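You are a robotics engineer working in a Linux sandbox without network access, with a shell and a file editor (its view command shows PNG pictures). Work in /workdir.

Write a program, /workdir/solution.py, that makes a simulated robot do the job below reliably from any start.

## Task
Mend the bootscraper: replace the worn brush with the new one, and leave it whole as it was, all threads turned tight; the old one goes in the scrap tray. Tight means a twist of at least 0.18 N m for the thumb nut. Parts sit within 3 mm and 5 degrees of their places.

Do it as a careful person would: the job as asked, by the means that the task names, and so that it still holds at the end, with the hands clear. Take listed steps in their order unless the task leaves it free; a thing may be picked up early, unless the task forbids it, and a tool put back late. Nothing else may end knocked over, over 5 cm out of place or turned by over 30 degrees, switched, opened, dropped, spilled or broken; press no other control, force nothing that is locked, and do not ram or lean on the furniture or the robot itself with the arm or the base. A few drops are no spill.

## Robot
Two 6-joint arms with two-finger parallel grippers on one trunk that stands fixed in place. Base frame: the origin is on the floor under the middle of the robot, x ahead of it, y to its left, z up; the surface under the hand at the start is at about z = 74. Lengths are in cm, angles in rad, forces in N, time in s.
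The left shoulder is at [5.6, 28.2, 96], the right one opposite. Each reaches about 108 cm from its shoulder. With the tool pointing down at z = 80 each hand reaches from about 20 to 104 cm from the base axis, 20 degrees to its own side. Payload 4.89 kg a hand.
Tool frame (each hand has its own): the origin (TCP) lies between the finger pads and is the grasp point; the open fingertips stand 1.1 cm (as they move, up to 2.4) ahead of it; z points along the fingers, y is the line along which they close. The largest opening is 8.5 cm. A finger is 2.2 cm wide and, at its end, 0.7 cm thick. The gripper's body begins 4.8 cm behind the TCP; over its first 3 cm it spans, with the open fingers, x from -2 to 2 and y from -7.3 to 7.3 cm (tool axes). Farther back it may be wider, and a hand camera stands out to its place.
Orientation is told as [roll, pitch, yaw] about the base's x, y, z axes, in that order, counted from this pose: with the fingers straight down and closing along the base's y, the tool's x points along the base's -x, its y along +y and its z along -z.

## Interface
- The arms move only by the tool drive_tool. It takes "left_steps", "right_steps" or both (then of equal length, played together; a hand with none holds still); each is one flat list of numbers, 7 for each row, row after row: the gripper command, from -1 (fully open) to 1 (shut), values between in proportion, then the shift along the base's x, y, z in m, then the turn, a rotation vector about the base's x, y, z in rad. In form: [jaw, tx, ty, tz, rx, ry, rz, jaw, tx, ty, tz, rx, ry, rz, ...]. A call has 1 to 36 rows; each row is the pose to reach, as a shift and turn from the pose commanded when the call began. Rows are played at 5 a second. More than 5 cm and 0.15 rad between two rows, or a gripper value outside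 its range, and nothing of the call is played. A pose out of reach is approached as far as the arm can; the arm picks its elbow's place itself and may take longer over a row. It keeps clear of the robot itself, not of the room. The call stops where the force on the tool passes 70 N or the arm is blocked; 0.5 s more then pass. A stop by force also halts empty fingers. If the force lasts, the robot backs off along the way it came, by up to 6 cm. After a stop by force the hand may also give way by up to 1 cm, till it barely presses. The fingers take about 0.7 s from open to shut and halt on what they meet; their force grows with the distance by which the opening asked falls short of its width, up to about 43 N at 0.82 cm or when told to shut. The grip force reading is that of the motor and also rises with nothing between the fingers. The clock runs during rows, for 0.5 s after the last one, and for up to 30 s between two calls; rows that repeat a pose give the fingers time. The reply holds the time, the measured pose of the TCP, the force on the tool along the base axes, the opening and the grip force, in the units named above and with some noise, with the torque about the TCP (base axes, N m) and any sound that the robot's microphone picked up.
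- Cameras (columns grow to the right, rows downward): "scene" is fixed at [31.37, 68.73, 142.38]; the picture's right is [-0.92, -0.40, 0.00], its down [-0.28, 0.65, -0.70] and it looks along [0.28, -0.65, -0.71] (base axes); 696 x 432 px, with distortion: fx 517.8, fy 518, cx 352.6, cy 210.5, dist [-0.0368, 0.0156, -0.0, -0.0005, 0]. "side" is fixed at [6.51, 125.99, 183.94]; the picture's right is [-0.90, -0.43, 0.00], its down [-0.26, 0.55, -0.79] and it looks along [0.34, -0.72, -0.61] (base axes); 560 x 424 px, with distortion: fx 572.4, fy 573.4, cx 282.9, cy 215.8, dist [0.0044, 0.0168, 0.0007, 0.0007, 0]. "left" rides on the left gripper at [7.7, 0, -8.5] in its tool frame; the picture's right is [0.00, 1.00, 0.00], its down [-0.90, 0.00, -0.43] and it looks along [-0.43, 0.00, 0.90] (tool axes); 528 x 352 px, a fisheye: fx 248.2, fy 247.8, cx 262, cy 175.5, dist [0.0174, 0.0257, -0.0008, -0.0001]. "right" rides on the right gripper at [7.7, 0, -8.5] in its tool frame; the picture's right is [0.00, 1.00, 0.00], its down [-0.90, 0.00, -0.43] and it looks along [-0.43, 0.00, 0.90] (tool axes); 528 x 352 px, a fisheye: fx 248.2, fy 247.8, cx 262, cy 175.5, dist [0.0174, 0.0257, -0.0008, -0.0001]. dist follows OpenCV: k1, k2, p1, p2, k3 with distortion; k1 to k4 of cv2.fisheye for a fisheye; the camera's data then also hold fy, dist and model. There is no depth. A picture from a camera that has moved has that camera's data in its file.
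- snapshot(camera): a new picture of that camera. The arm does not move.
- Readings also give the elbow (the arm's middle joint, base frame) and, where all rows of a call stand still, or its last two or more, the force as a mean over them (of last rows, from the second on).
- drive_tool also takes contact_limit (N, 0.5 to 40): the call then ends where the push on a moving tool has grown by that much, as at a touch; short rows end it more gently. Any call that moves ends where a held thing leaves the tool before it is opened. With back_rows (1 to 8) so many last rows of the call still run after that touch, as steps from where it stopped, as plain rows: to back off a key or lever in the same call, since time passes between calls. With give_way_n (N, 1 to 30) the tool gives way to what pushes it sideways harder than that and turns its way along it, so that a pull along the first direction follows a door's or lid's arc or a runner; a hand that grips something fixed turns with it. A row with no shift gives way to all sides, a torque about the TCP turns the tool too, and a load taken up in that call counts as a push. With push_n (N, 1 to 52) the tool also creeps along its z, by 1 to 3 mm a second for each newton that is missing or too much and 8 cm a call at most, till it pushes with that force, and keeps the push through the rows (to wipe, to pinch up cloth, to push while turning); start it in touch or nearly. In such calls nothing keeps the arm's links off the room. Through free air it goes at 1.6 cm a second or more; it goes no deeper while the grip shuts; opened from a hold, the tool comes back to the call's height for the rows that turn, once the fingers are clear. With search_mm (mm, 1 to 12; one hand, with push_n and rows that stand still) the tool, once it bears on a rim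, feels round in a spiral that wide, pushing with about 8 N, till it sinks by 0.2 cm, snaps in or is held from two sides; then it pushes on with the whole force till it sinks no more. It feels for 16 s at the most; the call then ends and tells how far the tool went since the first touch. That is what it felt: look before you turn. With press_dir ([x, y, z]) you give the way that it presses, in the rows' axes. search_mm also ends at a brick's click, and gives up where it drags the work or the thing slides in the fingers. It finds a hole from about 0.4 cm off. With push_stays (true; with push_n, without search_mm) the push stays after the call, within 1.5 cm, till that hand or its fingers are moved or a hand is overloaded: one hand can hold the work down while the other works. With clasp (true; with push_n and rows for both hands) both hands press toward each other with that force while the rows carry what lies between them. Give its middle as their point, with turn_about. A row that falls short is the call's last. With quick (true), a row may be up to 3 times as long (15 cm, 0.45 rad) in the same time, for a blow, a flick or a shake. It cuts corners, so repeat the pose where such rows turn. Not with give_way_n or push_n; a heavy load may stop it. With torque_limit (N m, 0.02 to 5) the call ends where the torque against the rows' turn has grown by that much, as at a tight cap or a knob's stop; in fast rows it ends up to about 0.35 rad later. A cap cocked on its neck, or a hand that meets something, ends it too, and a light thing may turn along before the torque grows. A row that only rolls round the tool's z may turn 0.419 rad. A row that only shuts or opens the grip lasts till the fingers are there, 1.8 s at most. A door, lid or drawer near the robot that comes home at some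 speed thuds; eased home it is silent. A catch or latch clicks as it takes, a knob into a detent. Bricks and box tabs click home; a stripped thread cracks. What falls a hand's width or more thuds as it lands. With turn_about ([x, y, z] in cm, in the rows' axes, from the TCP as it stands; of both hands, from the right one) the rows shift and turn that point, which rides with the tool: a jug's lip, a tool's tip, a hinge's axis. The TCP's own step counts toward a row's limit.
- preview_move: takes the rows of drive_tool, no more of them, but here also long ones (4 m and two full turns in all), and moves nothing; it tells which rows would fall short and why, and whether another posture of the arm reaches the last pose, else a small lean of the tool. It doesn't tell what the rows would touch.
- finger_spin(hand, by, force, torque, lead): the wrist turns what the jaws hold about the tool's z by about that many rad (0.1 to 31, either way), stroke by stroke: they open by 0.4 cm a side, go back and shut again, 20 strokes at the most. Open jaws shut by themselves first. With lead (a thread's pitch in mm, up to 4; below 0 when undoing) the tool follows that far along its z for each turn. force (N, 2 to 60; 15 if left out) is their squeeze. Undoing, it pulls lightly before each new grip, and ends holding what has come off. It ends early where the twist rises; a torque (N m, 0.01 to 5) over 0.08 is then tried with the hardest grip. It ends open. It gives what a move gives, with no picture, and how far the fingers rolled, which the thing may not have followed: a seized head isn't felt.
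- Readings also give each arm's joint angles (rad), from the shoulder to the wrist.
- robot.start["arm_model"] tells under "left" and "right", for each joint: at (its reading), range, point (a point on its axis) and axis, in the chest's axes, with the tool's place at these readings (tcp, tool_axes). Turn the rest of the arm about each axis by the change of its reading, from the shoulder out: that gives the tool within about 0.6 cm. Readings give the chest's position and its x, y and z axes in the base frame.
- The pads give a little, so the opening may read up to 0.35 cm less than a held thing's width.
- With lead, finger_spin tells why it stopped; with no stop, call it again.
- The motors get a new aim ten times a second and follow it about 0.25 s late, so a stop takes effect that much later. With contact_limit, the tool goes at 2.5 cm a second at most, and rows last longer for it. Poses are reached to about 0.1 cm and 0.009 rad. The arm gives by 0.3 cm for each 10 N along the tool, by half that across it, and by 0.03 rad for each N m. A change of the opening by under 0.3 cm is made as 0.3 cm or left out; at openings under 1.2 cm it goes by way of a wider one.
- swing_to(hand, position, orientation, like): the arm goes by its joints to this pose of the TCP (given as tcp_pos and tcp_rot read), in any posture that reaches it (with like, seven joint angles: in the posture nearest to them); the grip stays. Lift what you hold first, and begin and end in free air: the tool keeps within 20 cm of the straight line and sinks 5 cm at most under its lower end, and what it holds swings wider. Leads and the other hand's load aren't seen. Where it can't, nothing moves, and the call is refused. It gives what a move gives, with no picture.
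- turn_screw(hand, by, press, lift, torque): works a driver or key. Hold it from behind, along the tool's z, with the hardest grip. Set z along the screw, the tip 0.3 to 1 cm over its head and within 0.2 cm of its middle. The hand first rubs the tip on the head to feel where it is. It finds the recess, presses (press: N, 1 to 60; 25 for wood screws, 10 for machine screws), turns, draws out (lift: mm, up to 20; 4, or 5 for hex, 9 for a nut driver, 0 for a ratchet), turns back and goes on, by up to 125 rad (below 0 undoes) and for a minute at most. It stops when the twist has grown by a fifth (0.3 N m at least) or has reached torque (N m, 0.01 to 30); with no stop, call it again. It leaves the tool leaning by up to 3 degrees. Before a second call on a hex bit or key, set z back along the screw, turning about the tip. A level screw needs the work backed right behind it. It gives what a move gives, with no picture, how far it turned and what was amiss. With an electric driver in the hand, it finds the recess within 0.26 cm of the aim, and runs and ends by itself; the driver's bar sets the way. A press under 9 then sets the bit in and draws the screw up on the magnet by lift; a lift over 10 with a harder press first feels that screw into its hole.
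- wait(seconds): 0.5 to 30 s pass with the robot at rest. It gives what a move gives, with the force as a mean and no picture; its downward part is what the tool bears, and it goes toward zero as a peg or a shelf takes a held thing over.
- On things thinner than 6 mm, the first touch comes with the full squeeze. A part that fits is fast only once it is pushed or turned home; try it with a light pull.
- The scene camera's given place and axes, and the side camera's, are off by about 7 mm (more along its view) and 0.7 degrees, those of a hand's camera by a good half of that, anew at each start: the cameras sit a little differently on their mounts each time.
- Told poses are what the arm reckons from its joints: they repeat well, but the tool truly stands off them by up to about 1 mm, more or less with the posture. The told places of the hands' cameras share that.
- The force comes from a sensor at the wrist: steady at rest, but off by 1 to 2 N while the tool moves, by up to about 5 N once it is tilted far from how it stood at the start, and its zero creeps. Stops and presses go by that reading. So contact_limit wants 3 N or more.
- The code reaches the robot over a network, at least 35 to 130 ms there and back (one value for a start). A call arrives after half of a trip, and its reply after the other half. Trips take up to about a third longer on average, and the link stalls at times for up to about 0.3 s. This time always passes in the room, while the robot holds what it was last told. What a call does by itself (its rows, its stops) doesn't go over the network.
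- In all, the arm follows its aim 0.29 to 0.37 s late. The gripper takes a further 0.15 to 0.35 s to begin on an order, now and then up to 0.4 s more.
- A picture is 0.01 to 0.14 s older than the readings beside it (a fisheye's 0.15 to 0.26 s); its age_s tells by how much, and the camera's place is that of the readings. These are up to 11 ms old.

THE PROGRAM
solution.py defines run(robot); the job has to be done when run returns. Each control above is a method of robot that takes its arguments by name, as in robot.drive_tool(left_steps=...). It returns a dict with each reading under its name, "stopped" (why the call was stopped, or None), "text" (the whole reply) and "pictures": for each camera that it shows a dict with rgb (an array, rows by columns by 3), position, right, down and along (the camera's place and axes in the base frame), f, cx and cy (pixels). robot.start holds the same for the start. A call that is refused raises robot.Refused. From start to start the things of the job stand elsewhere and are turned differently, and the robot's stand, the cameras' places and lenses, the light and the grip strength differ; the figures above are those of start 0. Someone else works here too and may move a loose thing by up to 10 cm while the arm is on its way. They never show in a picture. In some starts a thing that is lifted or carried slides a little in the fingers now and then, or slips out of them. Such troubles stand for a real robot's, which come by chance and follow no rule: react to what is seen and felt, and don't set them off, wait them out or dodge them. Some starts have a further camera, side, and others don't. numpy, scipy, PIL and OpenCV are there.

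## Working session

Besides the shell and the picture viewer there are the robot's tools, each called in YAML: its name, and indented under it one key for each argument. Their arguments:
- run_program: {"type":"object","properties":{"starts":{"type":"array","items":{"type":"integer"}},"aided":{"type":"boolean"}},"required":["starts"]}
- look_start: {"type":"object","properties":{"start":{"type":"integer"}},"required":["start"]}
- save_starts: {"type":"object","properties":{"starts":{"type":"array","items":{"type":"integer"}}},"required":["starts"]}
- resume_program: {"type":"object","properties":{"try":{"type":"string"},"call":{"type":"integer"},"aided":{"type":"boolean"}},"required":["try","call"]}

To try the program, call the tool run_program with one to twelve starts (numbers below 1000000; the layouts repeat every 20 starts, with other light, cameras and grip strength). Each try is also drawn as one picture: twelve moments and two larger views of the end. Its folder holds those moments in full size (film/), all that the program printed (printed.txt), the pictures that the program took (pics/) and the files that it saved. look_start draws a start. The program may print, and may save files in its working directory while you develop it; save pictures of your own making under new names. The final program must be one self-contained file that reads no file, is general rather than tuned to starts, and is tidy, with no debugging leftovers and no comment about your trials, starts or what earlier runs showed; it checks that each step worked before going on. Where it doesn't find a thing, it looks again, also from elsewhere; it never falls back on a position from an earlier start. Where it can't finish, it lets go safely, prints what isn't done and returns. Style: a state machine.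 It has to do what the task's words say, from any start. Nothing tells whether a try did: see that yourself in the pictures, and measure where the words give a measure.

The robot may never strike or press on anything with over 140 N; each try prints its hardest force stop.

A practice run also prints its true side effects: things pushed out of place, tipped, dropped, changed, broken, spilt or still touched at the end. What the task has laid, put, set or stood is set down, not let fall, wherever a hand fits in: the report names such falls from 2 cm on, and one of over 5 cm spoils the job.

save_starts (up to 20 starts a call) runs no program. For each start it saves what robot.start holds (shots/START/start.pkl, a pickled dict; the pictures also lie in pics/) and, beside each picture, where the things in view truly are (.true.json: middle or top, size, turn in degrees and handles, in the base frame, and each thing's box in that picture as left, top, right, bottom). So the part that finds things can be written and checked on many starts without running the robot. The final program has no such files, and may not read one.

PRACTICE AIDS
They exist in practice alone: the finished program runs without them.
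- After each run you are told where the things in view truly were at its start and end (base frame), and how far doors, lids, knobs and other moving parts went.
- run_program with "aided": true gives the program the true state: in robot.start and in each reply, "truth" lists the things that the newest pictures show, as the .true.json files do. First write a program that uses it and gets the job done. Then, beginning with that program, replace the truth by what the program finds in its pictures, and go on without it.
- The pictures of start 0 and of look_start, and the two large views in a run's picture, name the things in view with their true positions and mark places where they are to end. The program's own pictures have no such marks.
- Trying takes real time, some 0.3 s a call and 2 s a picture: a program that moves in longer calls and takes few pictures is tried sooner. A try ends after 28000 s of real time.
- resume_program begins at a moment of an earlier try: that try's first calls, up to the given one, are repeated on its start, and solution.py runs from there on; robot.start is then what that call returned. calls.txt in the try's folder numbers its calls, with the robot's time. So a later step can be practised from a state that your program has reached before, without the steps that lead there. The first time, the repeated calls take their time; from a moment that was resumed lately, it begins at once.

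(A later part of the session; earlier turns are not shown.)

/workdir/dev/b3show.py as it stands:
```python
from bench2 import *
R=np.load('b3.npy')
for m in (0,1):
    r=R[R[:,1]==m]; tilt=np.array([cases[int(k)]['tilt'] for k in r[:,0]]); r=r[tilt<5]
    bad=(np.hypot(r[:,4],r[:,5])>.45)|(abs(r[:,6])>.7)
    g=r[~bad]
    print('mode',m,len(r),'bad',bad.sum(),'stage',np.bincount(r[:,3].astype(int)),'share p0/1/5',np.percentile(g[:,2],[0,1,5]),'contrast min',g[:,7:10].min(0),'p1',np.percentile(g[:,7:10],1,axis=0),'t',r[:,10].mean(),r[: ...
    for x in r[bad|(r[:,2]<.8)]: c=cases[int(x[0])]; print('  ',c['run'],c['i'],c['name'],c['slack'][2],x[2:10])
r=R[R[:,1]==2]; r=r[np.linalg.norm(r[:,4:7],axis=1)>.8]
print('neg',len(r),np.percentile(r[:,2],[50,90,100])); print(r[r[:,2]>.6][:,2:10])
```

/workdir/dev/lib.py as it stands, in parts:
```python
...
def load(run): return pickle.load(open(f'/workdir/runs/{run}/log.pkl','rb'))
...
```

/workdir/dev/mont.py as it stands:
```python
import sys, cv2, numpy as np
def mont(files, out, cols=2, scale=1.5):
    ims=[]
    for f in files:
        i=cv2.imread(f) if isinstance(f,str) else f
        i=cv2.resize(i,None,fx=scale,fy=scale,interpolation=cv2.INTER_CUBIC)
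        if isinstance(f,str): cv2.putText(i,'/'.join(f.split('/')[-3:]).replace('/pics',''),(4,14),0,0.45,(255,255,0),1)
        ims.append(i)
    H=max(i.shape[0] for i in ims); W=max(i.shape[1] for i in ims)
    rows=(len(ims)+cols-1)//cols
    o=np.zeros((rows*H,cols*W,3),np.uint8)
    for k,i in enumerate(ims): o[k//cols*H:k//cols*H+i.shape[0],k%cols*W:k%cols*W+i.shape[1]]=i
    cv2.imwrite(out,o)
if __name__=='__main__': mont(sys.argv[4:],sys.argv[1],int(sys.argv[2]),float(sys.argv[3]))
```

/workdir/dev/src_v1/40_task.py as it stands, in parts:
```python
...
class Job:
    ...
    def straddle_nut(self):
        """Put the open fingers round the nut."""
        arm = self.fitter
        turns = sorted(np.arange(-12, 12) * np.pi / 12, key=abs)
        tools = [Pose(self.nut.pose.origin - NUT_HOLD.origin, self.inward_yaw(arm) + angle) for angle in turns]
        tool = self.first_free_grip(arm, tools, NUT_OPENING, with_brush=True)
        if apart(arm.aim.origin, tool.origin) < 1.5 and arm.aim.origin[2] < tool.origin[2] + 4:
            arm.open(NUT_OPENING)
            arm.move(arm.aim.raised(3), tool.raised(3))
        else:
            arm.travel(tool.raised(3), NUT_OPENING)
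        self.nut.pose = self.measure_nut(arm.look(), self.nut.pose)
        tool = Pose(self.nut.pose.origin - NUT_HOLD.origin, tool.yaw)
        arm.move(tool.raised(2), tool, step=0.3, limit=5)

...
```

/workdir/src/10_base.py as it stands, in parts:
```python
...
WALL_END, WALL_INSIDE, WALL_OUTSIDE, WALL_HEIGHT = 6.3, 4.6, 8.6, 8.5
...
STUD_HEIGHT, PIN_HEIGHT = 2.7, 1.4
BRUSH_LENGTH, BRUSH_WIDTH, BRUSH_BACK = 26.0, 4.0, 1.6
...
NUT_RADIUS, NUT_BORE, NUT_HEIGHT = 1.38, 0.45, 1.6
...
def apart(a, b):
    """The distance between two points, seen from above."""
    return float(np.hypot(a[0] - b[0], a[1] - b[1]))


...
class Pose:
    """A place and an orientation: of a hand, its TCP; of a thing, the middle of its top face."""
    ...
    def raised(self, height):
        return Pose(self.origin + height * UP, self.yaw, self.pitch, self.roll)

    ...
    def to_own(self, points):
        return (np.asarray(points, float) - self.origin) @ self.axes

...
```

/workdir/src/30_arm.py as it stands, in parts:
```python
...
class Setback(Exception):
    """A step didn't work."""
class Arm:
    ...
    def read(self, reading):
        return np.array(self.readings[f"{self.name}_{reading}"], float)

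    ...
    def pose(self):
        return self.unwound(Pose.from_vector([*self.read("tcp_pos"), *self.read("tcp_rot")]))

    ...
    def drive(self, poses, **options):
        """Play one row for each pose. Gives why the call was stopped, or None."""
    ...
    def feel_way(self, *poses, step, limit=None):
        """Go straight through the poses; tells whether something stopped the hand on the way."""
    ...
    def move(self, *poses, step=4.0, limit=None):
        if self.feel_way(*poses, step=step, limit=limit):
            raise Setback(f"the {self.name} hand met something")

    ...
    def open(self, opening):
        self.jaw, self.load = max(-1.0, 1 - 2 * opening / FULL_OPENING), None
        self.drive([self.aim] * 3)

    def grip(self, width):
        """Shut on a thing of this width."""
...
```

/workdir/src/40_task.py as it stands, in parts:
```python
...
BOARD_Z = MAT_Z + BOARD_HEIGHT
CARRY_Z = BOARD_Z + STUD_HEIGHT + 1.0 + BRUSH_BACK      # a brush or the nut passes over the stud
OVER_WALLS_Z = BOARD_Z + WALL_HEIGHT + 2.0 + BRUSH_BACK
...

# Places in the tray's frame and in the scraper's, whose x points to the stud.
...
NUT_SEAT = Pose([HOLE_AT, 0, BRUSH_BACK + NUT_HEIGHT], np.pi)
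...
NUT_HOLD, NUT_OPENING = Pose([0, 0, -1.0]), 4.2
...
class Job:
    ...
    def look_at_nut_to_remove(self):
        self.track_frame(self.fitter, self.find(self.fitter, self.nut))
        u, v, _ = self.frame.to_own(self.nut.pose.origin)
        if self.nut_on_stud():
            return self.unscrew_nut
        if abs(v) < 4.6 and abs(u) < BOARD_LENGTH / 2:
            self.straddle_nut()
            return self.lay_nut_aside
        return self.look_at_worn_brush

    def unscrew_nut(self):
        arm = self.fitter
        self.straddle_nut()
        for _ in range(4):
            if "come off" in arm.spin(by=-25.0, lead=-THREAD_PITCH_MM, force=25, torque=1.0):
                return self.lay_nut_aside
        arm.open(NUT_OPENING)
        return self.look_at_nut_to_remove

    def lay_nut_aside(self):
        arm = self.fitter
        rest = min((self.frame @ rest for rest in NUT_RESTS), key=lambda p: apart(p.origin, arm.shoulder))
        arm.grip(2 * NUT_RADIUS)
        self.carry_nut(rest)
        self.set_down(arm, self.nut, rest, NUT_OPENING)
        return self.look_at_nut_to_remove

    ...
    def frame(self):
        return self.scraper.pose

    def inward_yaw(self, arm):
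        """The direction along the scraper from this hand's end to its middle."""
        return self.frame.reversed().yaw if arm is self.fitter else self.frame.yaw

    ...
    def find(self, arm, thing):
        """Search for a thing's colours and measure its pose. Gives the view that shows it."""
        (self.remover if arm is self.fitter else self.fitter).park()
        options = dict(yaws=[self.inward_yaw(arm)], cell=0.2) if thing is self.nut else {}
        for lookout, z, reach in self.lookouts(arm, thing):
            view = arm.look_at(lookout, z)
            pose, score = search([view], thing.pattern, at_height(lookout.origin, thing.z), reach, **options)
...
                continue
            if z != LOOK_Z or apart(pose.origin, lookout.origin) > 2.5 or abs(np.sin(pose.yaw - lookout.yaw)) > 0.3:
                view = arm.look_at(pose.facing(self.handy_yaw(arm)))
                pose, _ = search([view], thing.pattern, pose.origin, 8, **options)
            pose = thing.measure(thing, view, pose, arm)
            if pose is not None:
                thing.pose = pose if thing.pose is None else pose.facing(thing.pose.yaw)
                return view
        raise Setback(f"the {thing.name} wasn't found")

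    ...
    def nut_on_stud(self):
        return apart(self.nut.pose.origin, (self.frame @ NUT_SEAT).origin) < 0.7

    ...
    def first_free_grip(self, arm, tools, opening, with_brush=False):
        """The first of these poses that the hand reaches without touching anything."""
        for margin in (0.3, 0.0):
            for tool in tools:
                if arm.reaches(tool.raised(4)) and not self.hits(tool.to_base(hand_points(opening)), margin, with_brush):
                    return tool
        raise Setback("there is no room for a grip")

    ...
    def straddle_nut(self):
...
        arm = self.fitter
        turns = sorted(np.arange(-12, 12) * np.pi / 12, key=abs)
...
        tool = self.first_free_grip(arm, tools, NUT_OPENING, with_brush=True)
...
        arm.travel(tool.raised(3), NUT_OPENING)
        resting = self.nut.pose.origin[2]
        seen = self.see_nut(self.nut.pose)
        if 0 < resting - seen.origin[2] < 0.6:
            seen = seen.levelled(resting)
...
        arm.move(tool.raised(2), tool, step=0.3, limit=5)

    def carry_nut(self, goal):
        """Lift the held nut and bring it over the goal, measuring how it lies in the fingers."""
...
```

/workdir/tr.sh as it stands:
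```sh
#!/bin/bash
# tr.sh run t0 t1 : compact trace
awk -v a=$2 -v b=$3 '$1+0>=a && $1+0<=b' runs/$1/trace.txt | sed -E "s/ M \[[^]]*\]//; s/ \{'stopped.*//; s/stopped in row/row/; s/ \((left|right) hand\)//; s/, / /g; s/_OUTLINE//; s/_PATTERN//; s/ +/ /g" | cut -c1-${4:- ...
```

View /workdir/v/a.png

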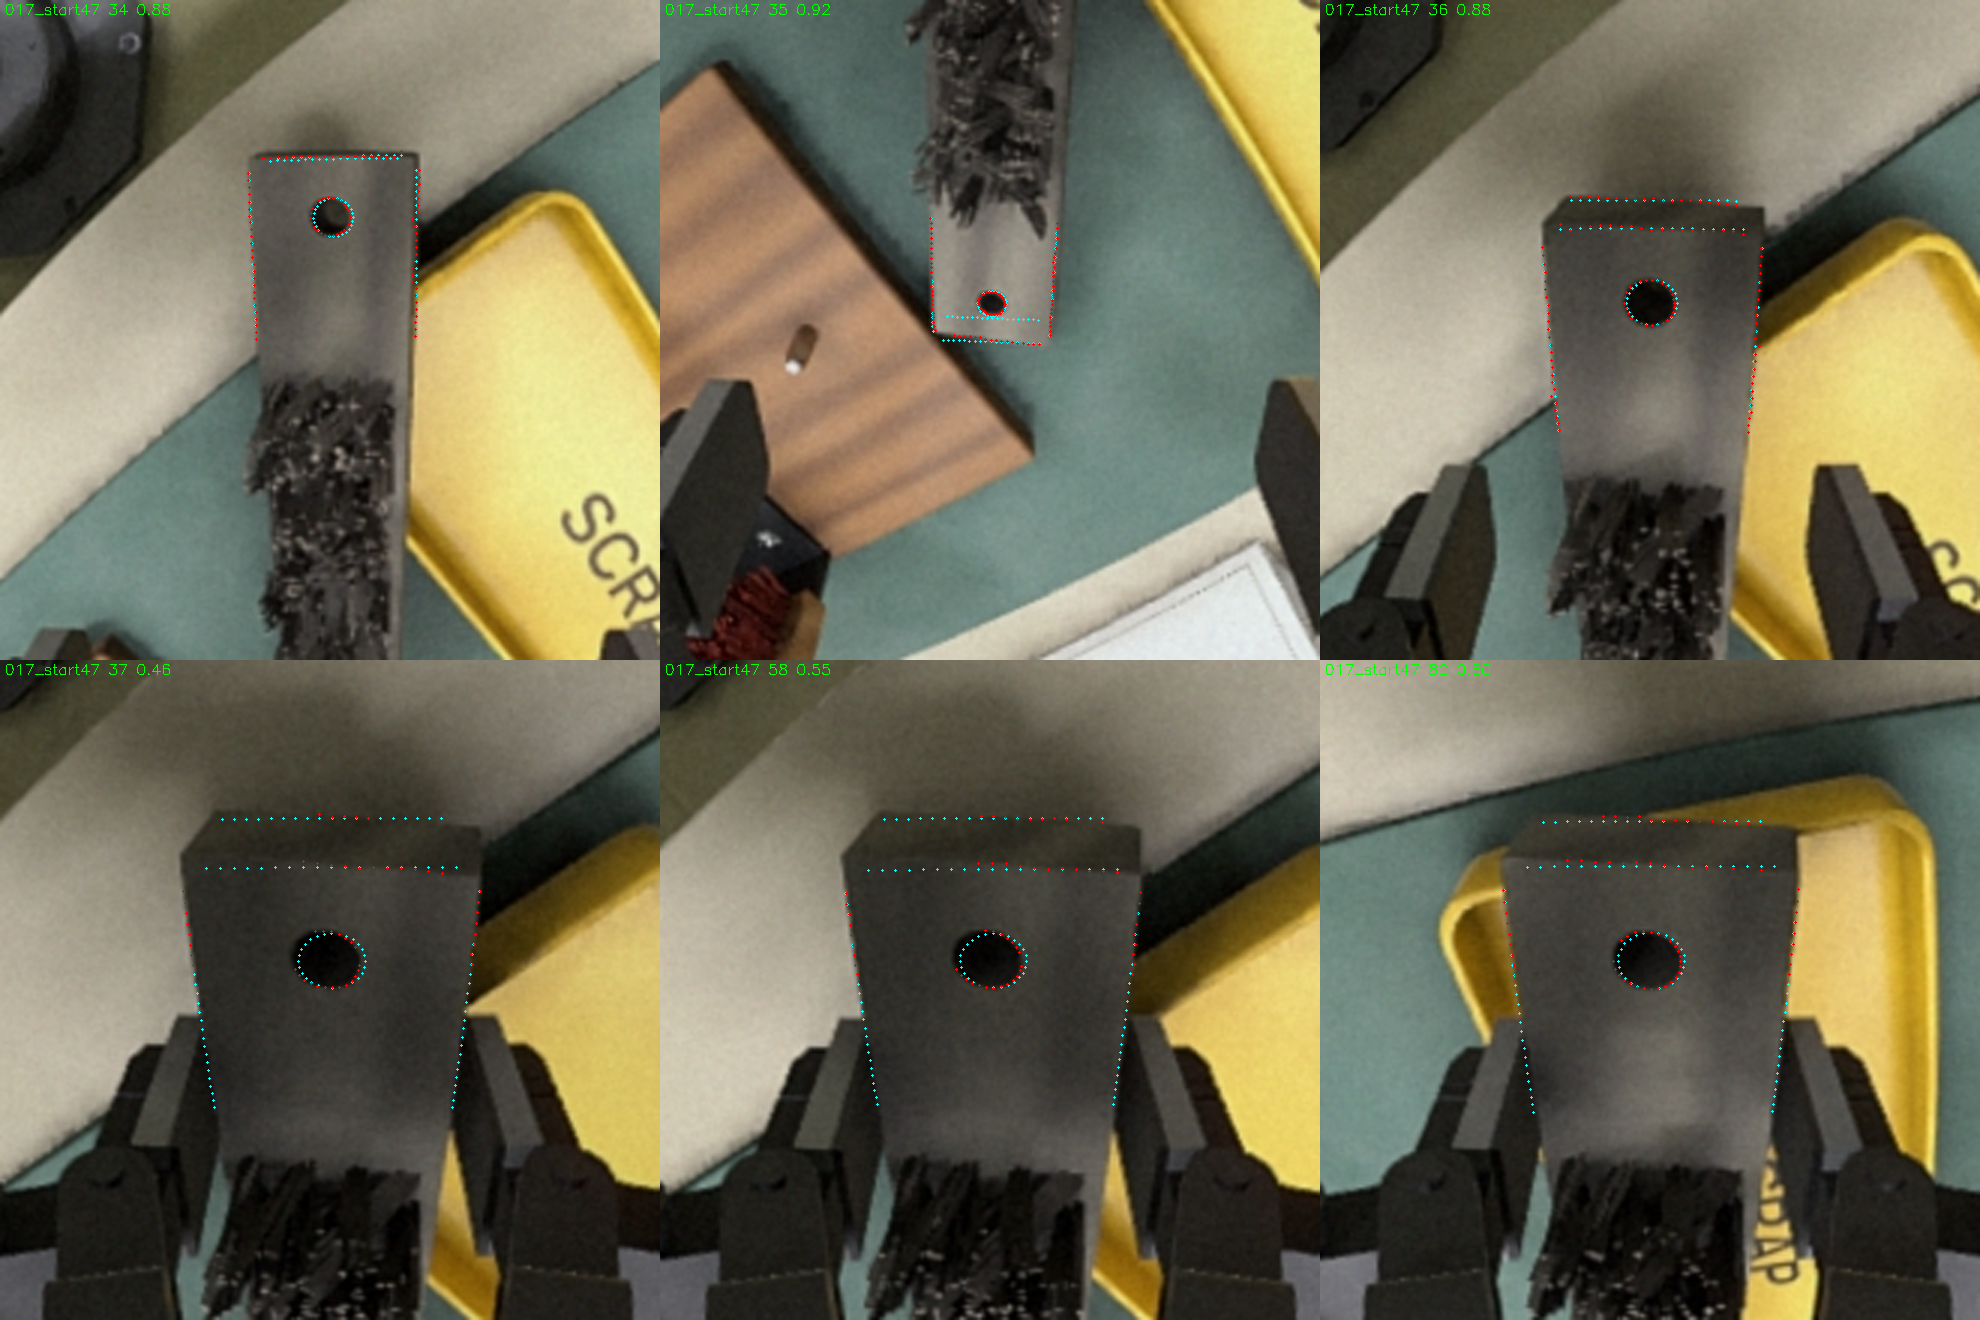

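```bash
cd /workdir && tail -28 src/20_vision.py && python3 - <<'E'
p='src/40_task.py'; s=open(p).read()
def rep(a,b):
    global s
    assert s.count(a)==1,(s.count(a),a)
    s=s.replace(a,b)
rep('''OVER_WALLS_Z = BOARD_Z + WALL_HEIGHT + 2.0 + BRUSH_BACK
''','''OVER_WALLS_Z = BOARD_Z + WALL_HEIGHT + 2.0 + BRUSH_BACK
ON_THREAD_Z = BOARD_Z + STUD_HEIGHT - 0.18 + NUT_HEIGHT  # a nut below this has the stud's tip in its bore
KIT_SPREAD = 24.0                                       # farther beside the scraper stands the leaflet
''')
rep('''        self.grip_nut()
        self.carry_nut(rest)
''','''        arm.grip(2 * NUT_RADIUS)
        self.carry_nut(rest)
''')
rep('''        return self.tighten_nut if self.nut_on_stud() else self.start_nut

    def start_nut(self):
        arm = self.fitter
        self.grip_nut()
        for _ in range(3):
            seat = self.frame @ NUT_SEAT
            self.carry_nut(seat)
            arm.feel_way(seat.raised(0.3) @ self.hold.inverse, step=0.15, limit=3)
            if "sank" in (arm.drive([arm.aim] * 10, push_n=8, search_mm=3) or ""):
                self.nut.pose = arm.pose @ self.hold
                return self.tighten_nut
            arm.aim = arm.pose
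        raise Setback("the nut didn't go onto the stud")
''','''        if self.nut_on_stud():
            return self.tighten_nut
        return self.start_nut if apart(self.hold.origin, NUT_HOLD.origin) < 0.1 else self.lay_nut_aside

    def start_nut(self):
        """Press the nut onto the stud, and feel round for the stud if it doesn't sink."""
        arm, seat = self.fitter, self.frame @ NUT_SEAT
        arm.grip(2 * NUT_RADIUS)
        self.carry_nut(seat)
        arm.feel_way(seat.raised(0.3) @ self.hold.inverse, step=0.15, limit=3)
        for feeling_round in ({}, {"search_mm": 3}):
            stop = arm.drive([arm.aim] * 10, push_n=8, **feeling_round) or ""
            arm.aim, self.nut.pose = arm.pose, arm.pose @ self.hold
            if "sank" in stop or self.nut.pose.origin[2] < ON_THREAD_Z:
                return self.tighten_nut
        return self.lay_nut_aside
''')
rep('''            if score < (0.7 if reach < 10 else 0.55):
                continue
''','''            astray = thing is not self.scraper and abs(self.frame.to_own(pose.origin)[1]) > KIT_SPREAD
            if astray or score < (0.7 if reach < 10 else 0.55):
                continue
''')
rep('''        """Put the open fingers round the nut."""
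        arm = self.fitter
        turns = sorted(np.arange(-12, 12) * np.pi / 12, key=abs)
        tools = [Pose(self.nut.pose.origin - NUT_HOLD.origin, self.inward_yaw(arm) + angle) for angle in turns]
        tool = self.first_free_grip(arm, tools, NUT_OPENING, with_brush=True)
''','''        """Put the open fingers round the nut; off its middle only where it lies close to something."""
        arm = self.fitter
        turns = sorted(np.arange(-12, 12) * np.pi / 12, key=abs)
        tools = [Pose(self.nut.pose.origin, self.inward_yaw(arm) + angle) @ Pose([shift, 0, 0]) @ NUT_HOLD.inverse
                 for shift in (0, 0.6, -0.6) for angle in turns]
        tool = self.first_free_grip(arm, tools, NUT_OPENING, with_brush=True)
        self.hold = Pose(tool.to_own(self.nut.pose.origin))
''')
rep('''        tool = Pose(seen.origin - NUT_HOLD.origin, tool.yaw)
        arm.move(tool.raised(2), tool, step=0.3, limit=5)

    def grip_nut(self):
        self.fitter.grip(2 * NUT_RADIUS)
        self.hold = NUT_HOLD
''','''        tool = Pose(seen.origin, tool.yaw) @ self.hold.inverse
        arm.move(tool.raised(2), tool, step=0.3, limit=5)
''')
open(p,'w').write(s)
E
sed -i "s/'straddle_nut', 'grip_nut')/'straddle_nut')/" dev/wrap.py; ./build.sh dev/wrap.py; grep -h "pu8 se3" runs/016_start2*/trace.txt | cut -c150-420 | head -3
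```

```text
        if best is None or found.share > best.share + 0.03:
            best = found
        if best.share > 0.93:
            break
    return best


def hole_contrast(view, pose, shifts):
    """For each shift of a brush's end, how much its hole's rim stands out from the plain face round it."""
    slopes = np.gradient(cv2.GaussianBlur(view.hues(0.4), (0, 0), 1.0), axis=(0, 1))
    slope = np.linalg.norm(np.concatenate(slopes, -1), axis=-1)
    rim, face = (sample(slope, view.project(pose.to_base(shifts[:, None] + points)))
                 for points in (HOLE_OUTLINE[:, :3], END_FACE))
    return np.median(rim, axis=1) / (np.percentile(face, 80, axis=1) + 0.5)


def fit_end(view, guesses, slack):
    """The pose of the hole in a brush's end, or None."""
    found = best_fit(view, END_OUTLINE, guesses, slack, spans=(0.45, 0.22, 0.11, 0.06), shade=0.25)
    if found.share < 0.93:
        # A side may have caught on a shadow, or be dim: begin again from the hole, and go by brightness too.
        hole = guesses[0] @ Pose(HOLE_SHIFTS[hole_contrast(view, guesses[0], HOLE_SHIFTS).argmax()])
        guesses = [view.along_sight(hole, rise * slack[2]) for rise in (0, 0.5, -0.5, 1, -1, 1.5, -1.5, 2)]
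        again = best_fit(view, END_OUTLINE, guesses, slack, spans=(0.15, 0.08, 0.06), shade=0.7)
        found = max(found, again, key=lambda f: f.share)
    if found.share > 0.65 and hole_contrast(view, found.pose, np.zeros((1, 3)))[0] > 1.25:
        return found.pose
    return None
1300 solution.py
0 (right hand): it sank and bears again, or is held from two sides {'the right tool went since the first touch': [-0.01, -0.01, -0.06], 'stopped in row 10 (right hand)': 'it sank and bears again, or is held from two sides; the commanded pose is now the measured one'}
ight hand): it sank and bears again, or is held from two sides {'the right tool went since the first touch': [-0.01, -0.02, -0.04], 'stopped in row 10 (right hand)': 'it sank and bears again, or is held from two sides; the commanded pose is now the measured one'}
right hand): it sank and bears again, or is held from two sides {'the right tool went since the first touch': [-0.01, 0.0, -0.07], 'stopped in row 10 (right hand)': 'it sank and bears again, or is held from two sides; the commanded pose is now the measured one'}
```

run_program:
  starts: [100,101,102,103,104,105,106,107,108,109,110,111]

```text
start 100: the program ran to its end; ended at 770 s after 235 calls; force stops 0; side effects: none; picture: runs/018_start100/film.png
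truly, at the start (base frame, cm): scraper frame middle [60.2, 5.3, 79.8], turned -98.0 degrees; new brush middle [58.1, -24.5, 76.6], turned -123.0 degrees; thumb nut middle [58.6, -6.1, 79.0], turned -98.0 degrees; worn brush middle [60.2, 5.3, 78.6], turned -98.0 degrees; scrap tray top [64.1, 34.0, 75.0], turned -2.0 degrees; scrap tray middle [64.1, 34.0, 75.9], turned -2.0 degrees; scraper kit board middle [63.4, 8.0, 74.3], turned -92.0 degrees
truly, at the end (base frame, cm): scraper frame middle [60.2, 5.3, 79.8], turned -98.0 degrees; new brush middle [60.1, 5.4, 78.6], turned -98.0 degrees; thumb nut middle [58.6, -6.1, 79.0], turned 52.0 degrees; worn brush middle [64.1, 34.0, 77.0], turned -2.0 degrees; scrap tray top [64.1, 34.0, 75.0], turned -2.0 degrees; scrap tray middle [64.1, 34.0, 75.9], turned -2.0 degrees; scraper kit board middle [63.4, 8.0, 74.3], turned -92.0 degrees
769 Done. The nut bears a twist of 0.25 N m without turning.

start 101: the program ran to its end; ended at 735 s after 254 calls; force stops 0; side effects: none; picture: runs/018_start101/film.png
truly, at the start (base frame, cm): scraper frame middle [59.5, -12.2, 79.8], turned -105.0 degrees; new brush middle [60.3, -45.3, 76.6], turned 69.0 degrees; thumb nut middle [56.5, -23.3, 79.0], turned -105.0 degrees; worn brush middle [59.5, -12.2, 78.6], turned -105.0 degrees; scrap tray top [61.0, 13.5, 75.0], turned 0.0 degrees; scrap tray middle [61.0, 13.5, 75.9], turned 0.0 degrees; scraper kit board middle [61.1, -12.5, 74.3], turned -90.0 degrees; scraper leaflet middle [89.0, -5.1, 87.3], turned -93.0 degrees
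truly, at the end (base frame, cm): scraper frame middle [59.5, -12.2, 79.8], turned -105.0 degrees; new brush middle [59.4, -12.3, 78.6], turned 75.0 degrees; thumb nut middle [56.5, -23.3, 79.0], turned 61.0 degrees; worn brush middle [60.9, 13.5, 77.0], turned 0.0 degrees; scrap tray top [61.0, 13.5, 75.0], turned 0.0 degrees; scrap tray middle [61.0, 13.5, 75.9], turned 0.0 degrees; scraper kit board middle [61.1, -12.5, 74.3], turned -90.0 degrees; scraper leaflet middle [89.0, -5.1, 87.3], turned -93.0 degrees
734 Done. The nut bears a twist of 0.25 N m without turning.

start 102: the program ran to its end; ended at 899 s after 293 calls; force stops 0; side effects: none; picture: runs/018_start102/film.png
truly, at the start (base frame, cm): scraper frame middle [59.0, -9.1, 79.8], turned -93.0 degrees; new brush middle [54.2, -31.2, 76.6], turned -176.0 degrees; thumb nut middle [58.4, -20.5, 79.0], turned -93.0 degrees; worn brush middle [59.0, -9.1, 78.6], turned -93.0 degrees; scrap tray top [59.9, 20.9, 75.0], turned 0.0 degrees; scrap tray middle [59.9, 20.9, 75.9], turned 0.0 degrees; scraper kit board middle [59.8, -5.1, 74.3], turned -90.0 degrees
truly, at the end (base frame, cm): scraper frame middle [59.0, -9.1, 79.8], turned -93.0 degrees; new brush middle [59.0, -9.2, 78.6], turned -93.0 degrees; thumb nut middle [58.4, -20.6, 79.0], turned -3.0 degrees; worn brush middle [59.8, 20.8, 77.0], turned 0.0 degrees; scrap tray top [59.9, 20.9, 75.0], turned 0.0 degrees; scrap tray middle [59.9, 20.9, 75.9], turned 0.0 degrees; scraper kit board middle [59.8, -5.1, 74.3], turned -90.0 degrees
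570 fit_new_brush: the right hand lost what it held
899 Done. The nut bears a twist of 0.25 N m without turning.

start 103: the program ran to its end; ended at 798 s after 275 calls; force stops 0; side effects: none; picture: runs/018_start103/film.png
truly, at the start (base frame, cm): scraper frame middle [58.7, -5.2, 79.8], turned -83.0 degrees; new brush middle [55.9, -30.1, 76.6], turned -174.0 degrees; thumb nut middle [60.2, -16.6, 79.0], turned -83.0 degrees; worn brush middle [58.7, -5.2, 78.6], turned -83.0 degrees; scrap tray top [56.1, 24.0, 75.0], turned 2.0 degrees; scrap tray middle [56.1, 24.0, 75.9], turned 2.0 degrees; scraper kit board middle [56.9, -2.0, 74.3], turned -88.0 degrees; scraper leaflet middle [88.3, -11.7, 87.3], turned -95.0 degrees
truly, at the end (base frame, cm): scraper frame middle [58.8, -5.2, 79.8], turned -83.0 degrees; new brush middle [58.8, -5.2, 78.6], turned -83.0 degrees; thumb nut middle [60.2, -16.6, 79.0], turned 82.0 degrees; worn brush middle [55.9, 24.0, 77.0], turned 2.0 degrees; scrap tray top [56.1, 24.0, 75.0], turned 2.0 degrees; scrap tray middle [56.1, 24.0, 75.9], turned 2.0 degrees; scraper kit board middle [57.0, -2.0, 74.3], turned -88.0 degrees; scraper leaflet middle [88.3, -11.7, 87.3], turned -95.0 degrees
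365 scrap_worn_brush: the worn brush tipped in the fingers
798 Done. The nut bears a twist of 0.25 N m without turning.

start 104: the program ran to its end; ended at 711 s after 252 calls; force stops 0; side effects: none; picture: runs/018_start104/film.png
truly, at the start (base frame, cm): scraper frame middle [63.1, 0.4, 79.8], turned -81.0 degrees; new brush middle [59.6, -21.3, 76.6], turned 0.0 degrees; thumb nut middle [65.0, -11.0, 79.0], turned -81.0 degrees; worn brush middle [63.1, 0.4, 78.6], turned -81.0 degrees; scrap tray top [64.5, 27.8, 75.0], turned -1.0 degrees; scrap tray middle [64.5, 27.8, 75.9], turned -1.0 degrees; scraper kit board middle [64.2, 1.8, 74.3], turned -91.0 degrees
truly, at the end (base frame, cm): scraper frame middle [63.1, 0.4, 79.8], turned -81.0 degrees; new brush middle [63.2, 0.4, 78.6], turned 99.0 degrees; thumb nut middle [65.0, -11.0, 79.0], turned -110.0 degrees; worn brush middle [64.5, 27.6, 77.0], turned -1.0 degrees; scrap tray top [64.5, 27.8, 75.0], turned -1.0 degrees; scrap tray middle [64.5, 27.8, 75.9], turned -1.0 degrees; scraper kit board middle [64.2, 1.8, 74.3], turned -91.0 degrees
711 Done. The nut bears a twist of 0.25 N m without turning.

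start 105: the program ran to its end; ended at 781 s after 257 calls; force stops 0; side effects: none; picture: runs/018_start105/film.png
truly, at the start (base frame, cm): scraper frame middle [82.6, -6.3, 79.8], turned -85.0 degrees; new brush middle [74.5, -31.1, 76.6], turned -6.0 degrees; thumb nut middle [83.6, -17.8, 79.0], turned -85.0 degrees; worn brush middle [82.6, -6.3, 78.6], turned -85.0 degrees; scrap tray top [79.6, 17.4, 75.0], turned 0.0 degrees; scrap tray middle [79.6, 17.4, 75.9], turned 0.0 degrees; scraper kit board middle [79.5, -8.6, 74.3], turned -90.0 degrees
truly, at the end (base frame, cm): scraper frame middle [82.6, -6.3, 79.8], turned -85.0 degrees; new brush middle [82.7, -6.3, 78.6], turned 95.0 degrees; thumb nut middle [83.7, -17.8, 79.0], turned -98.0 degrees; worn brush middle [79.6, 17.3, 77.0], turned 0.0 degrees; scrap tray top [79.6, 17.4, 75.0], turned 0.0 degrees; scrap tray middle [79.6, 17.4, 75.9], turned 0.0 degrees; scraper kit board middle [79.5, -8.6, 74.3], turned -90.0 degrees
780 Done. The nut bears a twist of 0.25 N m without turning.

start 106: the program ran to its end; ended at 794 s after 244 calls; force stops 0; side effects: none; picture: runs/018_start106/film.png
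truly, at the start (base frame, cm): scraper frame middle [58.4, -6.8, 79.8], turned -81.0 degrees; new brush middle [57.1, -26.9, 76.6], turned -2.0 degrees; thumb nut middle [60.3, -18.2, 79.0], turned -81.0 degrees; worn brush middle [58.4, -6.8, 78.6], turned -81.0 degrees; scrap tray top [58.6, 24.1, 75.0], turned -2.0 degrees; scrap tray middle [58.6, 24.1, 75.9], turned -2.0 degrees; scraper kit board middle [57.8, -1.9, 74.3], turned -92.0 degrees; scraper leaflet middle [89.2, 7.0, 87.3], turned -100.0 degrees
truly, at the end (base frame, cm): scraper frame middle [58.4, -6.8, 79.8], turned -81.0 degrees; new brush middle [58.5, -6.8, 78.6], turned 99.0 degrees; thumb nut middle [60.2, -18.2, 79.0], turned -13.0 degrees; worn brush middle [58.6, 24.1, 77.0], turned -2.0 degrees; scrap tray top [58.6, 24.1, 75.0], turned -2.0 degrees; scrap tray middle [58.6, 24.1, 75.9], turned -2.0 degrees; scraper kit board middle [57.9, -1.9, 74.3], turned -92.0 degrees; scraper leaflet middle [89.2, 7.0, 87.3], turned -100.0 degrees
793 Done. The nut bears a twist of 0.25 N m without turning.

start 107: the program ran to its end; ended at 774 s after 242 calls; force stops 0; side effects: none; picture: runs/018_start107/film.png
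truly, at the start (base frame, cm): scraper frame middle [58.1, -6.2, 79.8], turned -92.0 degrees; new brush middle [54.1, -31.3, 76.6], turned -172.0 degrees; thumb nut middle [57.7, -17.7, 79.0], turned -92.0 degrees; worn brush middle [58.1, -6.2, 78.6], turned -92.0 degrees; scrap tray top [61.1, 25.9, 75.0], turned 0.0 degrees; scrap tray middle [61.1, 25.9, 75.9], turned 0.0 degrees; scraper kit board middle [60.9, -0.1, 74.3], turned -90.0 degrees
truly, at the end (base frame, cm): scraper frame middle [58.1, -6.2, 79.8], turned -93.0 degrees; new brush middle [58.1, -6.3, 78.6], turned -92.0 degrees; thumb nut middle [57.6, -17.7, 79.0], turned -111.0 degrees; worn brush middle [61.2, 25.8, 77.0], turned -1.0 degrees; scrap tray top [61.1, 25.9, 75.0], turned 0.0 degrees; scrap tray middle [61.1, 25.9, 75.9], turned 0.0 degrees; scraper kit board middle [60.9, -0.1, 74.3], turned -90.0 degrees
773 Done. The nut bears a twist of 0.25 N m without turning.

start 108: the program ran to its end; ended at 1493 s after 822 calls; force stops 0; side effects: none; picture: runs/018_start108/film.png
truly, at the start (base frame, cm): scraper frame middle [50.8, -14.9, 79.8], turned -90.0 degrees; new brush middle [48.9, -39.7, 76.6], turned 29.0 degrees; thumb nut middle [50.8, -26.4, 79.0], turned -90.0 degrees; worn brush middle [50.8, -14.9, 78.6], turned -90.0 degrees; scrap tray top [53.5, 13.1, 75.0], turned 2.0 degrees; scrap tray middle [53.5, 13.1, 75.9], turned 2.0 degrees; scraper kit board middle [54.6, -12.9, 74.3], turned -88.0 degrees; scraper leaflet middle [85.9, -10.1, 87.3], turned -88.0 degrees
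truly, at the end (base frame, cm): scraper frame middle [50.8, -14.9, 79.8], turned -90.0 degrees; new brush middle [48.9, -39.7, 76.6], turned 29.0 degrees; thumb nut middle [44.7, -27.3, 77.4], turned 15.0 degrees; worn brush middle [48.0, -11.5, 79.4], turned -92.0 degrees; scrap tray top [53.5, 13.1, 75.0], turned 2.0 degrees; scrap tray middle [53.5, 13.1, 75.9], turned 2.0 degrees; scraper kit board middle [54.6, -12.9, 74.3], turned -88.0 degrees; scraper leaflet middle [85.9, -10.1, 87.3], turned -88.0 degrees
461 scrap_worn_brush: the left hand lost what it held
558 look_at_worn_brush: the worn brush wasn't found
649 look_at_worn_brush: the worn brush wasn't found
743 look_at_worn_brush: the worn brush wasn't found
832 look_at_worn_brush: the worn brush wasn't found
921 look_at_worn_brush: the worn brush wasn't found
996 scrap_worn_brush: there is no room for a grip
1089 look_at_worn_brush: the worn brush wasn't found
1186 look_at_worn_brush: the worn brush wasn't found
1284 look_at_worn_brush: the worn brush wasn't found
1384 look_at_worn_brush: the worn brush wasn't found
1480 look_at_worn_brush: the worn brush wasn't found
1492 Not done: the worn brush isn't in the tray; the new brush isn't fitted; the nut isn't tightened on the new brush

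start 109: the program ran to its end; ended at 821 s after 256 calls; force stops 0; side effects: none; picture: runs/018_start109/film.png
truly, at the start (base frame, cm): scraper frame middle [73.2, -3.1, 79.8], turned -92.0 degrees; new brush middle [72.4, -36.6, 76.6], turned 38.0 degrees; thumb nut middle [72.8, -14.6, 79.0], turned -92.0 degrees; worn brush middle [73.2, -3.1, 78.6], turned -92.0 degrees; scrap tray top [70.7, 19.0, 75.0], turned -3.0 degrees; scrap tray middle [70.7, 19.0, 75.9], turned -3.0 degrees; scraper kit board middle [69.5, -7.0, 74.3], turned -93.0 degrees
truly, at the end (base frame, cm): scraper frame middle [73.2, -3.1, 79.8], turned -92.0 degrees; new brush middle [73.2, -3.0, 78.6], turned 89.0 degrees; thumb nut middle [72.8, -14.6, 79.0], turned 69.0 degrees; worn brush middle [70.7, 18.9, 77.0], turned -2.0 degrees; scrap tray top [70.7, 19.0, 75.0], turned -3.0 degrees; scrap tray middle [70.7, 19.0, 75.9], turned -3.0 degrees; scraper kit board middle [69.5, -7.0, 74.3], turned -93.0 degrees
821 Done. The nut bears a twist of 0.25 N m without turning.

start 110: the program ran to its end; ended at 696 s after 246 calls; force stops 0; side effects: none; picture: runs/018_start110/film.png
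truly, at the start (base frame, cm): scraper frame middle [63.8, -7.0, 79.8], turned -85.0 degrees; new brush middle [65.4, -36.4, 76.6], turned -174.0 degrees; thumb nut middle [64.9, -18.5, 79.0], turned -85.0 degrees; worn brush middle [63.8, -7.0, 78.6], turned -85.0 degrees; scrap tray top [66.6, 23.9, 75.0], turned 2.0 degrees; scrap tray middle [66.6, 23.9, 75.9], turned 2.0 degrees; scraper kit board middle [67.7, -2.1, 74.3], turned -88.0 degrees
truly, at the end (base frame, cm): scraper frame middle [63.9, -7.1, 79.8], turned -84.0 degrees; new brush middle [63.9, -7.1, 78.6], turned -85.0 degrees; thumb nut middle [65.0, -18.5, 79.0], turned -108.0 degrees; worn brush middle [66.6, 23.7, 77.0], turned 2.0 degrees; scrap tray top [66.7, 23.9, 75.0], turned 2.0 degrees; scrap tray middle [66.7, 23.9, 75.9], turned 2.0 degrees; scraper kit board middle [67.7, -2.1, 74.3], turned -88.0 degrees
696 Done. The nut bears a twist of 0.25 N m without turning.

start 111: the program ran to its end; ended at 744 s after 242 calls; force stops 0; side effects: none; picture: runs/018_start111/film.png
truly, at the start (base frame, cm): scraper frame middle [66.0, -9.6, 79.8], turned -85.0 degrees; new brush middle [67.1, -38.3, 76.6], turned -145.0 degrees; thumb nut middle [67.0, -21.0, 79.0], turned -85.0 degrees; worn brush middle [66.0, -9.6, 78.6], turned -85.0 degrees; scrap tray top [68.9, 21.8, 75.0], turned 0.0 degrees; scrap tray middle [68.9, 21.8, 75.9], turned 0.0 degrees; scraper kit board middle [69.0, -4.2, 74.3], turned -90.0 degrees
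truly, at the end (base frame, cm): scraper frame middle [66.0, -9.6, 79.8], turned -85.0 degrees; new brush middle [66.1, -9.6, 78.6], turned -85.0 degrees; thumb nut middle [67.0, -21.0, 79.0], turned 46.0 degrees; worn brush middle [68.8, 21.7, 77.0], turned 0.0 degrees; scrap tray top [68.9, 21.8, 75.0], turned 0.0 degrees; scrap tray middle [68.9, 21.8, 75.9], turned 0.0 degrees; scraper kit board middle [69.0, -4.2, 74.3], turned -90.0 degrees
744 Done. The nut bears a twist of 0.25 N m without turning.
```

```bash
cd /workdir; ./tr.sh 018_start108 440 520 160 | grep -v "^ *[0-9.]* #.*drive . [0-9]* \[" | head -70; ls runs/018_start108/film | head -20
```

```text
 441.5 #101 drive l 8 co6 [50.83 -6.16 83.06] [0.002 0.0 -1.574] F [0.1 -0.7 -0.2] w 5.63 0.1 
 442.7 look 25 left [50.83 -6.16 83.06 | 0.1 0.0 -90.18]
 442.7 best END 0.96 n1 [50.81 -3.48 78.16 | 0.0 -0.2 -90.15] moved [0.04 0.00 0.03 | 0.0 -0.0 -0.03]
 446.1 #104 drive l 12 co5 [50.85 -6.16 79.1] [0.002 0.0 -1.574] F [-0.4 -0.7 0.2] w 5.63 0.1 
 449.2 look 26 left [50.85 -6.16 79.10 | 0.1 0.0 -90.18]
 449.2 best END 0.98 n1 [50.88 -3.48 78.20 | 0.1 -0.7 -90.19] moved [0.00 0.02 0.05 | 0.0 -0.5 -0.01]
 449.2 hold [8.82 0.02 -0.76 | 0.0 -0.7 -0.01]
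 451.3 #108 drive l 5 co8 [50.78 -6.17 80.23] [-0.005 0.002 -1.574] F [-0.6 -0.5 -1.6] w 3.99 38.2 
 452.4 look 27 left [50.78 -6.17 80.23 | -0.3 0.1 -90.18]
 452.4 best END 0.99 n1 [50.80 -3.49 79.35 | -0.3 -0.5 -90.19] moved [0.00 0.02 0.01 | 0.0 0.1 -0.01]
 452.4 hold [8.82 0.02 -0.76 | 0.0 -0.6 -0.01]
 454.4 #111 drive l 5 co8 [50.79 -6.19 81.54] [-0.002 -0.002 -1.574] F [0.2 -1.0 -1.4] w 3.99 38.5 
 455.6 look 28 left [50.79 -6.20 81.54 | 0.0 -0.1 -90.18]
 455.6 best END 1.00 n1 [50.82 -3.53 80.65 | 0.0 -0.8 -90.19] moved [0.00 0.02 0.00 | 0.0 -0.0 -0.01]
 455.6 hold [8.83 0.02 -0.75 | 0.0 -0.7 -0.01]
 457.6 #114 drive l 5 co8 [50.78 -6.21 82.8] [0.0 -0.002 -1.574] F [-0.1 -0.7 -1.5] w 3.99 38.3 
 458.8 look 29 left [50.77 -6.20 82.79 | 0.0 -0.1 -90.18]
 458.8 best END 1.00 n1 [50.80 -3.52 81.91 | 0.0 -0.8 -90.20] moved [-0.01 0.02 0.01 | 0.0 0.0 -0.02]
 458.8 hold [8.82 0.02 -0.74 | 0.0 -0.6 -0.02]
 458.8 > carry_brush left worn brush [53.43 13.03 76.60 | -0.0 0.0 2.28]
 461.8 #117 drive l 15 co6 [50.86 -1.65 82.81] [0.002 0.011 -1.574] F [-2.2 -0.8 2.3] w 0.94 6.2 row 6: the held thing left the tool
 461.8 PRINT scrap_worn_brush: the left hand lost what it held
 464.1 >> look_at_worn_brush
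 464.1 > find left tray
 470.7 look 30 left [49.42 12.86 98.99 | -0.1 -0.1 2.01]
 470.7 search TRAY 0.97 [53.43 13.03 77.20 | 0.0 0.0 3.00]
 470.7 best TRAY 1.00 n1 [53.45 13.01 77.20 | -0.0 0.0 2.24] moved [0.01 -0.02 -0.00 | -0.0 0.0 -0.76]
 470.7 > find left worn brush
 475.9 look 31 left [50.88 -6.44 98.97 | 0.2 0.1 -90.30]
 475.9 search WORN_BRUSH 0.94 [48.05 -12.46 77.20 | 0.0 0.0 87.00]
 478.4 look 32 left [48.26 -8.43 99.03 | -0.1 -0.1 -92.99]
 478.4 search WORN_BRUSH 0.93 [48.45 -11.66 77.20 | 0.0 0.0 87.00]
 481.5 look 33 left [48.61 -7.66 89.47 | -0.1 -0.1 -92.99]
 481.5 best END 0.76 n14 [49.25 -0.05 78.85 | 0.3 -0.1 -92.04] moved [-0.13 0.19 1.65 | 0.3 -0.1 0.96]
 481.5 best END 0.71 n8 [48.62 -0.05 75.76 | 0.1 -0.3 -91.00] moved [-0.02 -0.04 -1.44 | 0.1 -0.3 2.00]
 485.6 look 34 left [48.55 -19.03 89.52 | -0.2 0.0 -92.07]
 485.6 best END 0.58 n21 [48.73 -23.24 82.74 | 2.2 1.3 86.88] moved [-0.19 -0.30 3.88 | 2.2 1.3 -1.08]
 485.6 best END 0.61 n8 [48.02 -21.00 82.89 | -0.5 1.2 86.41] moved [2.18 -0.23 4.04 | -0.5 1.2 -1.55]
 490.5 look 35 left [50.87 -6.46 98.97 | -0.2 0.0 -89.95]
 490.5 search WORN_BRUSH 0.96 [48.45 -12.46 77.20 | 0.0 0.0 87.00]
 493.1 look 36 left [48.67 -8.43 99.01 | 0.3 0.3 -92.93]
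 493.1 search WORN_BRUSH 0.92 [48.45 -12.06 77.20 | 0.0 0.0 87.00]
 496.0 look 37 left [48.69 -8.05 89.52 | -0.1 -0.1 -92.88]
 496.0 best END 0.72 n14 [49.29 -0.00 78.88 | 0.3 0.1 -92.25] moved [-0.58 0.21 1.68 | 0.3 0.1 0.75]
 496.0 best END 0.72 n8 [48.68 0.26 75.14 | 0.1 -0.2 -92.92] moved [-0.25 -0.01 -2.06 | 0.1 -0.2 0.08]
 502.4 look 38 left [46.87 -10.42 106.02 | 0.0 -0.1 -0.29]
 502.4 search WORN_BRUSH 0.93 [48.85 -11.66 77.20 | 0.0 0.0 90.00]
 507.5 look 39 left [48.84 -7.73 99.00 | 0.0 0.1 -90.13]
 507.5 search WORN_BRUSH 0.93 [48.45 -11.66 77.20 | 0.0 0.0 87.00]
 510.4 look 40 left [48.62 -7.62 89.49 | 0.1 -0.2 -92.99]
 510.4 best END 0.76 n14 [49.30 -0.01 78.93 | 0.2 0.0 -92.09] moved [-0.18 0.23 1.73 | 0.2 0.0 0.91]
 510.4 best END 0.69 n8 [48.64 0.20 76.30 | 0.3 0.2 -90.37] moved [-0.19 0.05 -0.90 | 0.3 0.2 2.63]
 516.7 look 41 left [51.01 29.96 105.95 | 0.1 0.2 -0.00]
 516.7 search WORN_BRUSH 0.54 [34.20 24.00 77.20 | 0.0 0.0 78.00]
 520.0 look 42 left [70.96 29.95 105.98 | 0.0 -0.2 0.00]
 520.0 search WORN_BRUSH 0.58 [89.40 13.60 77.20 | 0.0 0.0 12.00]
00_0s.png
01_26s.png
02_50s.png
03_73s.png
04_287s.png
05_431s.png
06_535s.png
07_662s.png
08_824s.png
09_1019s.png
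10_1257s.png
11_1493s.png
```

```bash
cd /workdir/dev && cat > shw.py <<'E'
from lib import *
ims=[]
for a in sys.argv[2:]:
    run,ii=a.split(':'); L=load(run)
    for i in ii.split(','):
        im=np.asarray(L[int(i)]['pic']['rgb'])[...,::-1].astype(np.uint8).copy(); im=cv2.resize(im,None,fx=1.4,fy=1.4,interpolation=cv2.INTER_CUBIC); cv2.putText(im,'%s %s'%(run,i),(4,14),0,.5,(0,255,0),1); ims.append(im)
mont(ims,'/workdir/v/a.png',int(sys.argv[1]),1)
E
python3 shw.py 2 018_start108:31,33,34,38
```

```text
(no output)
```

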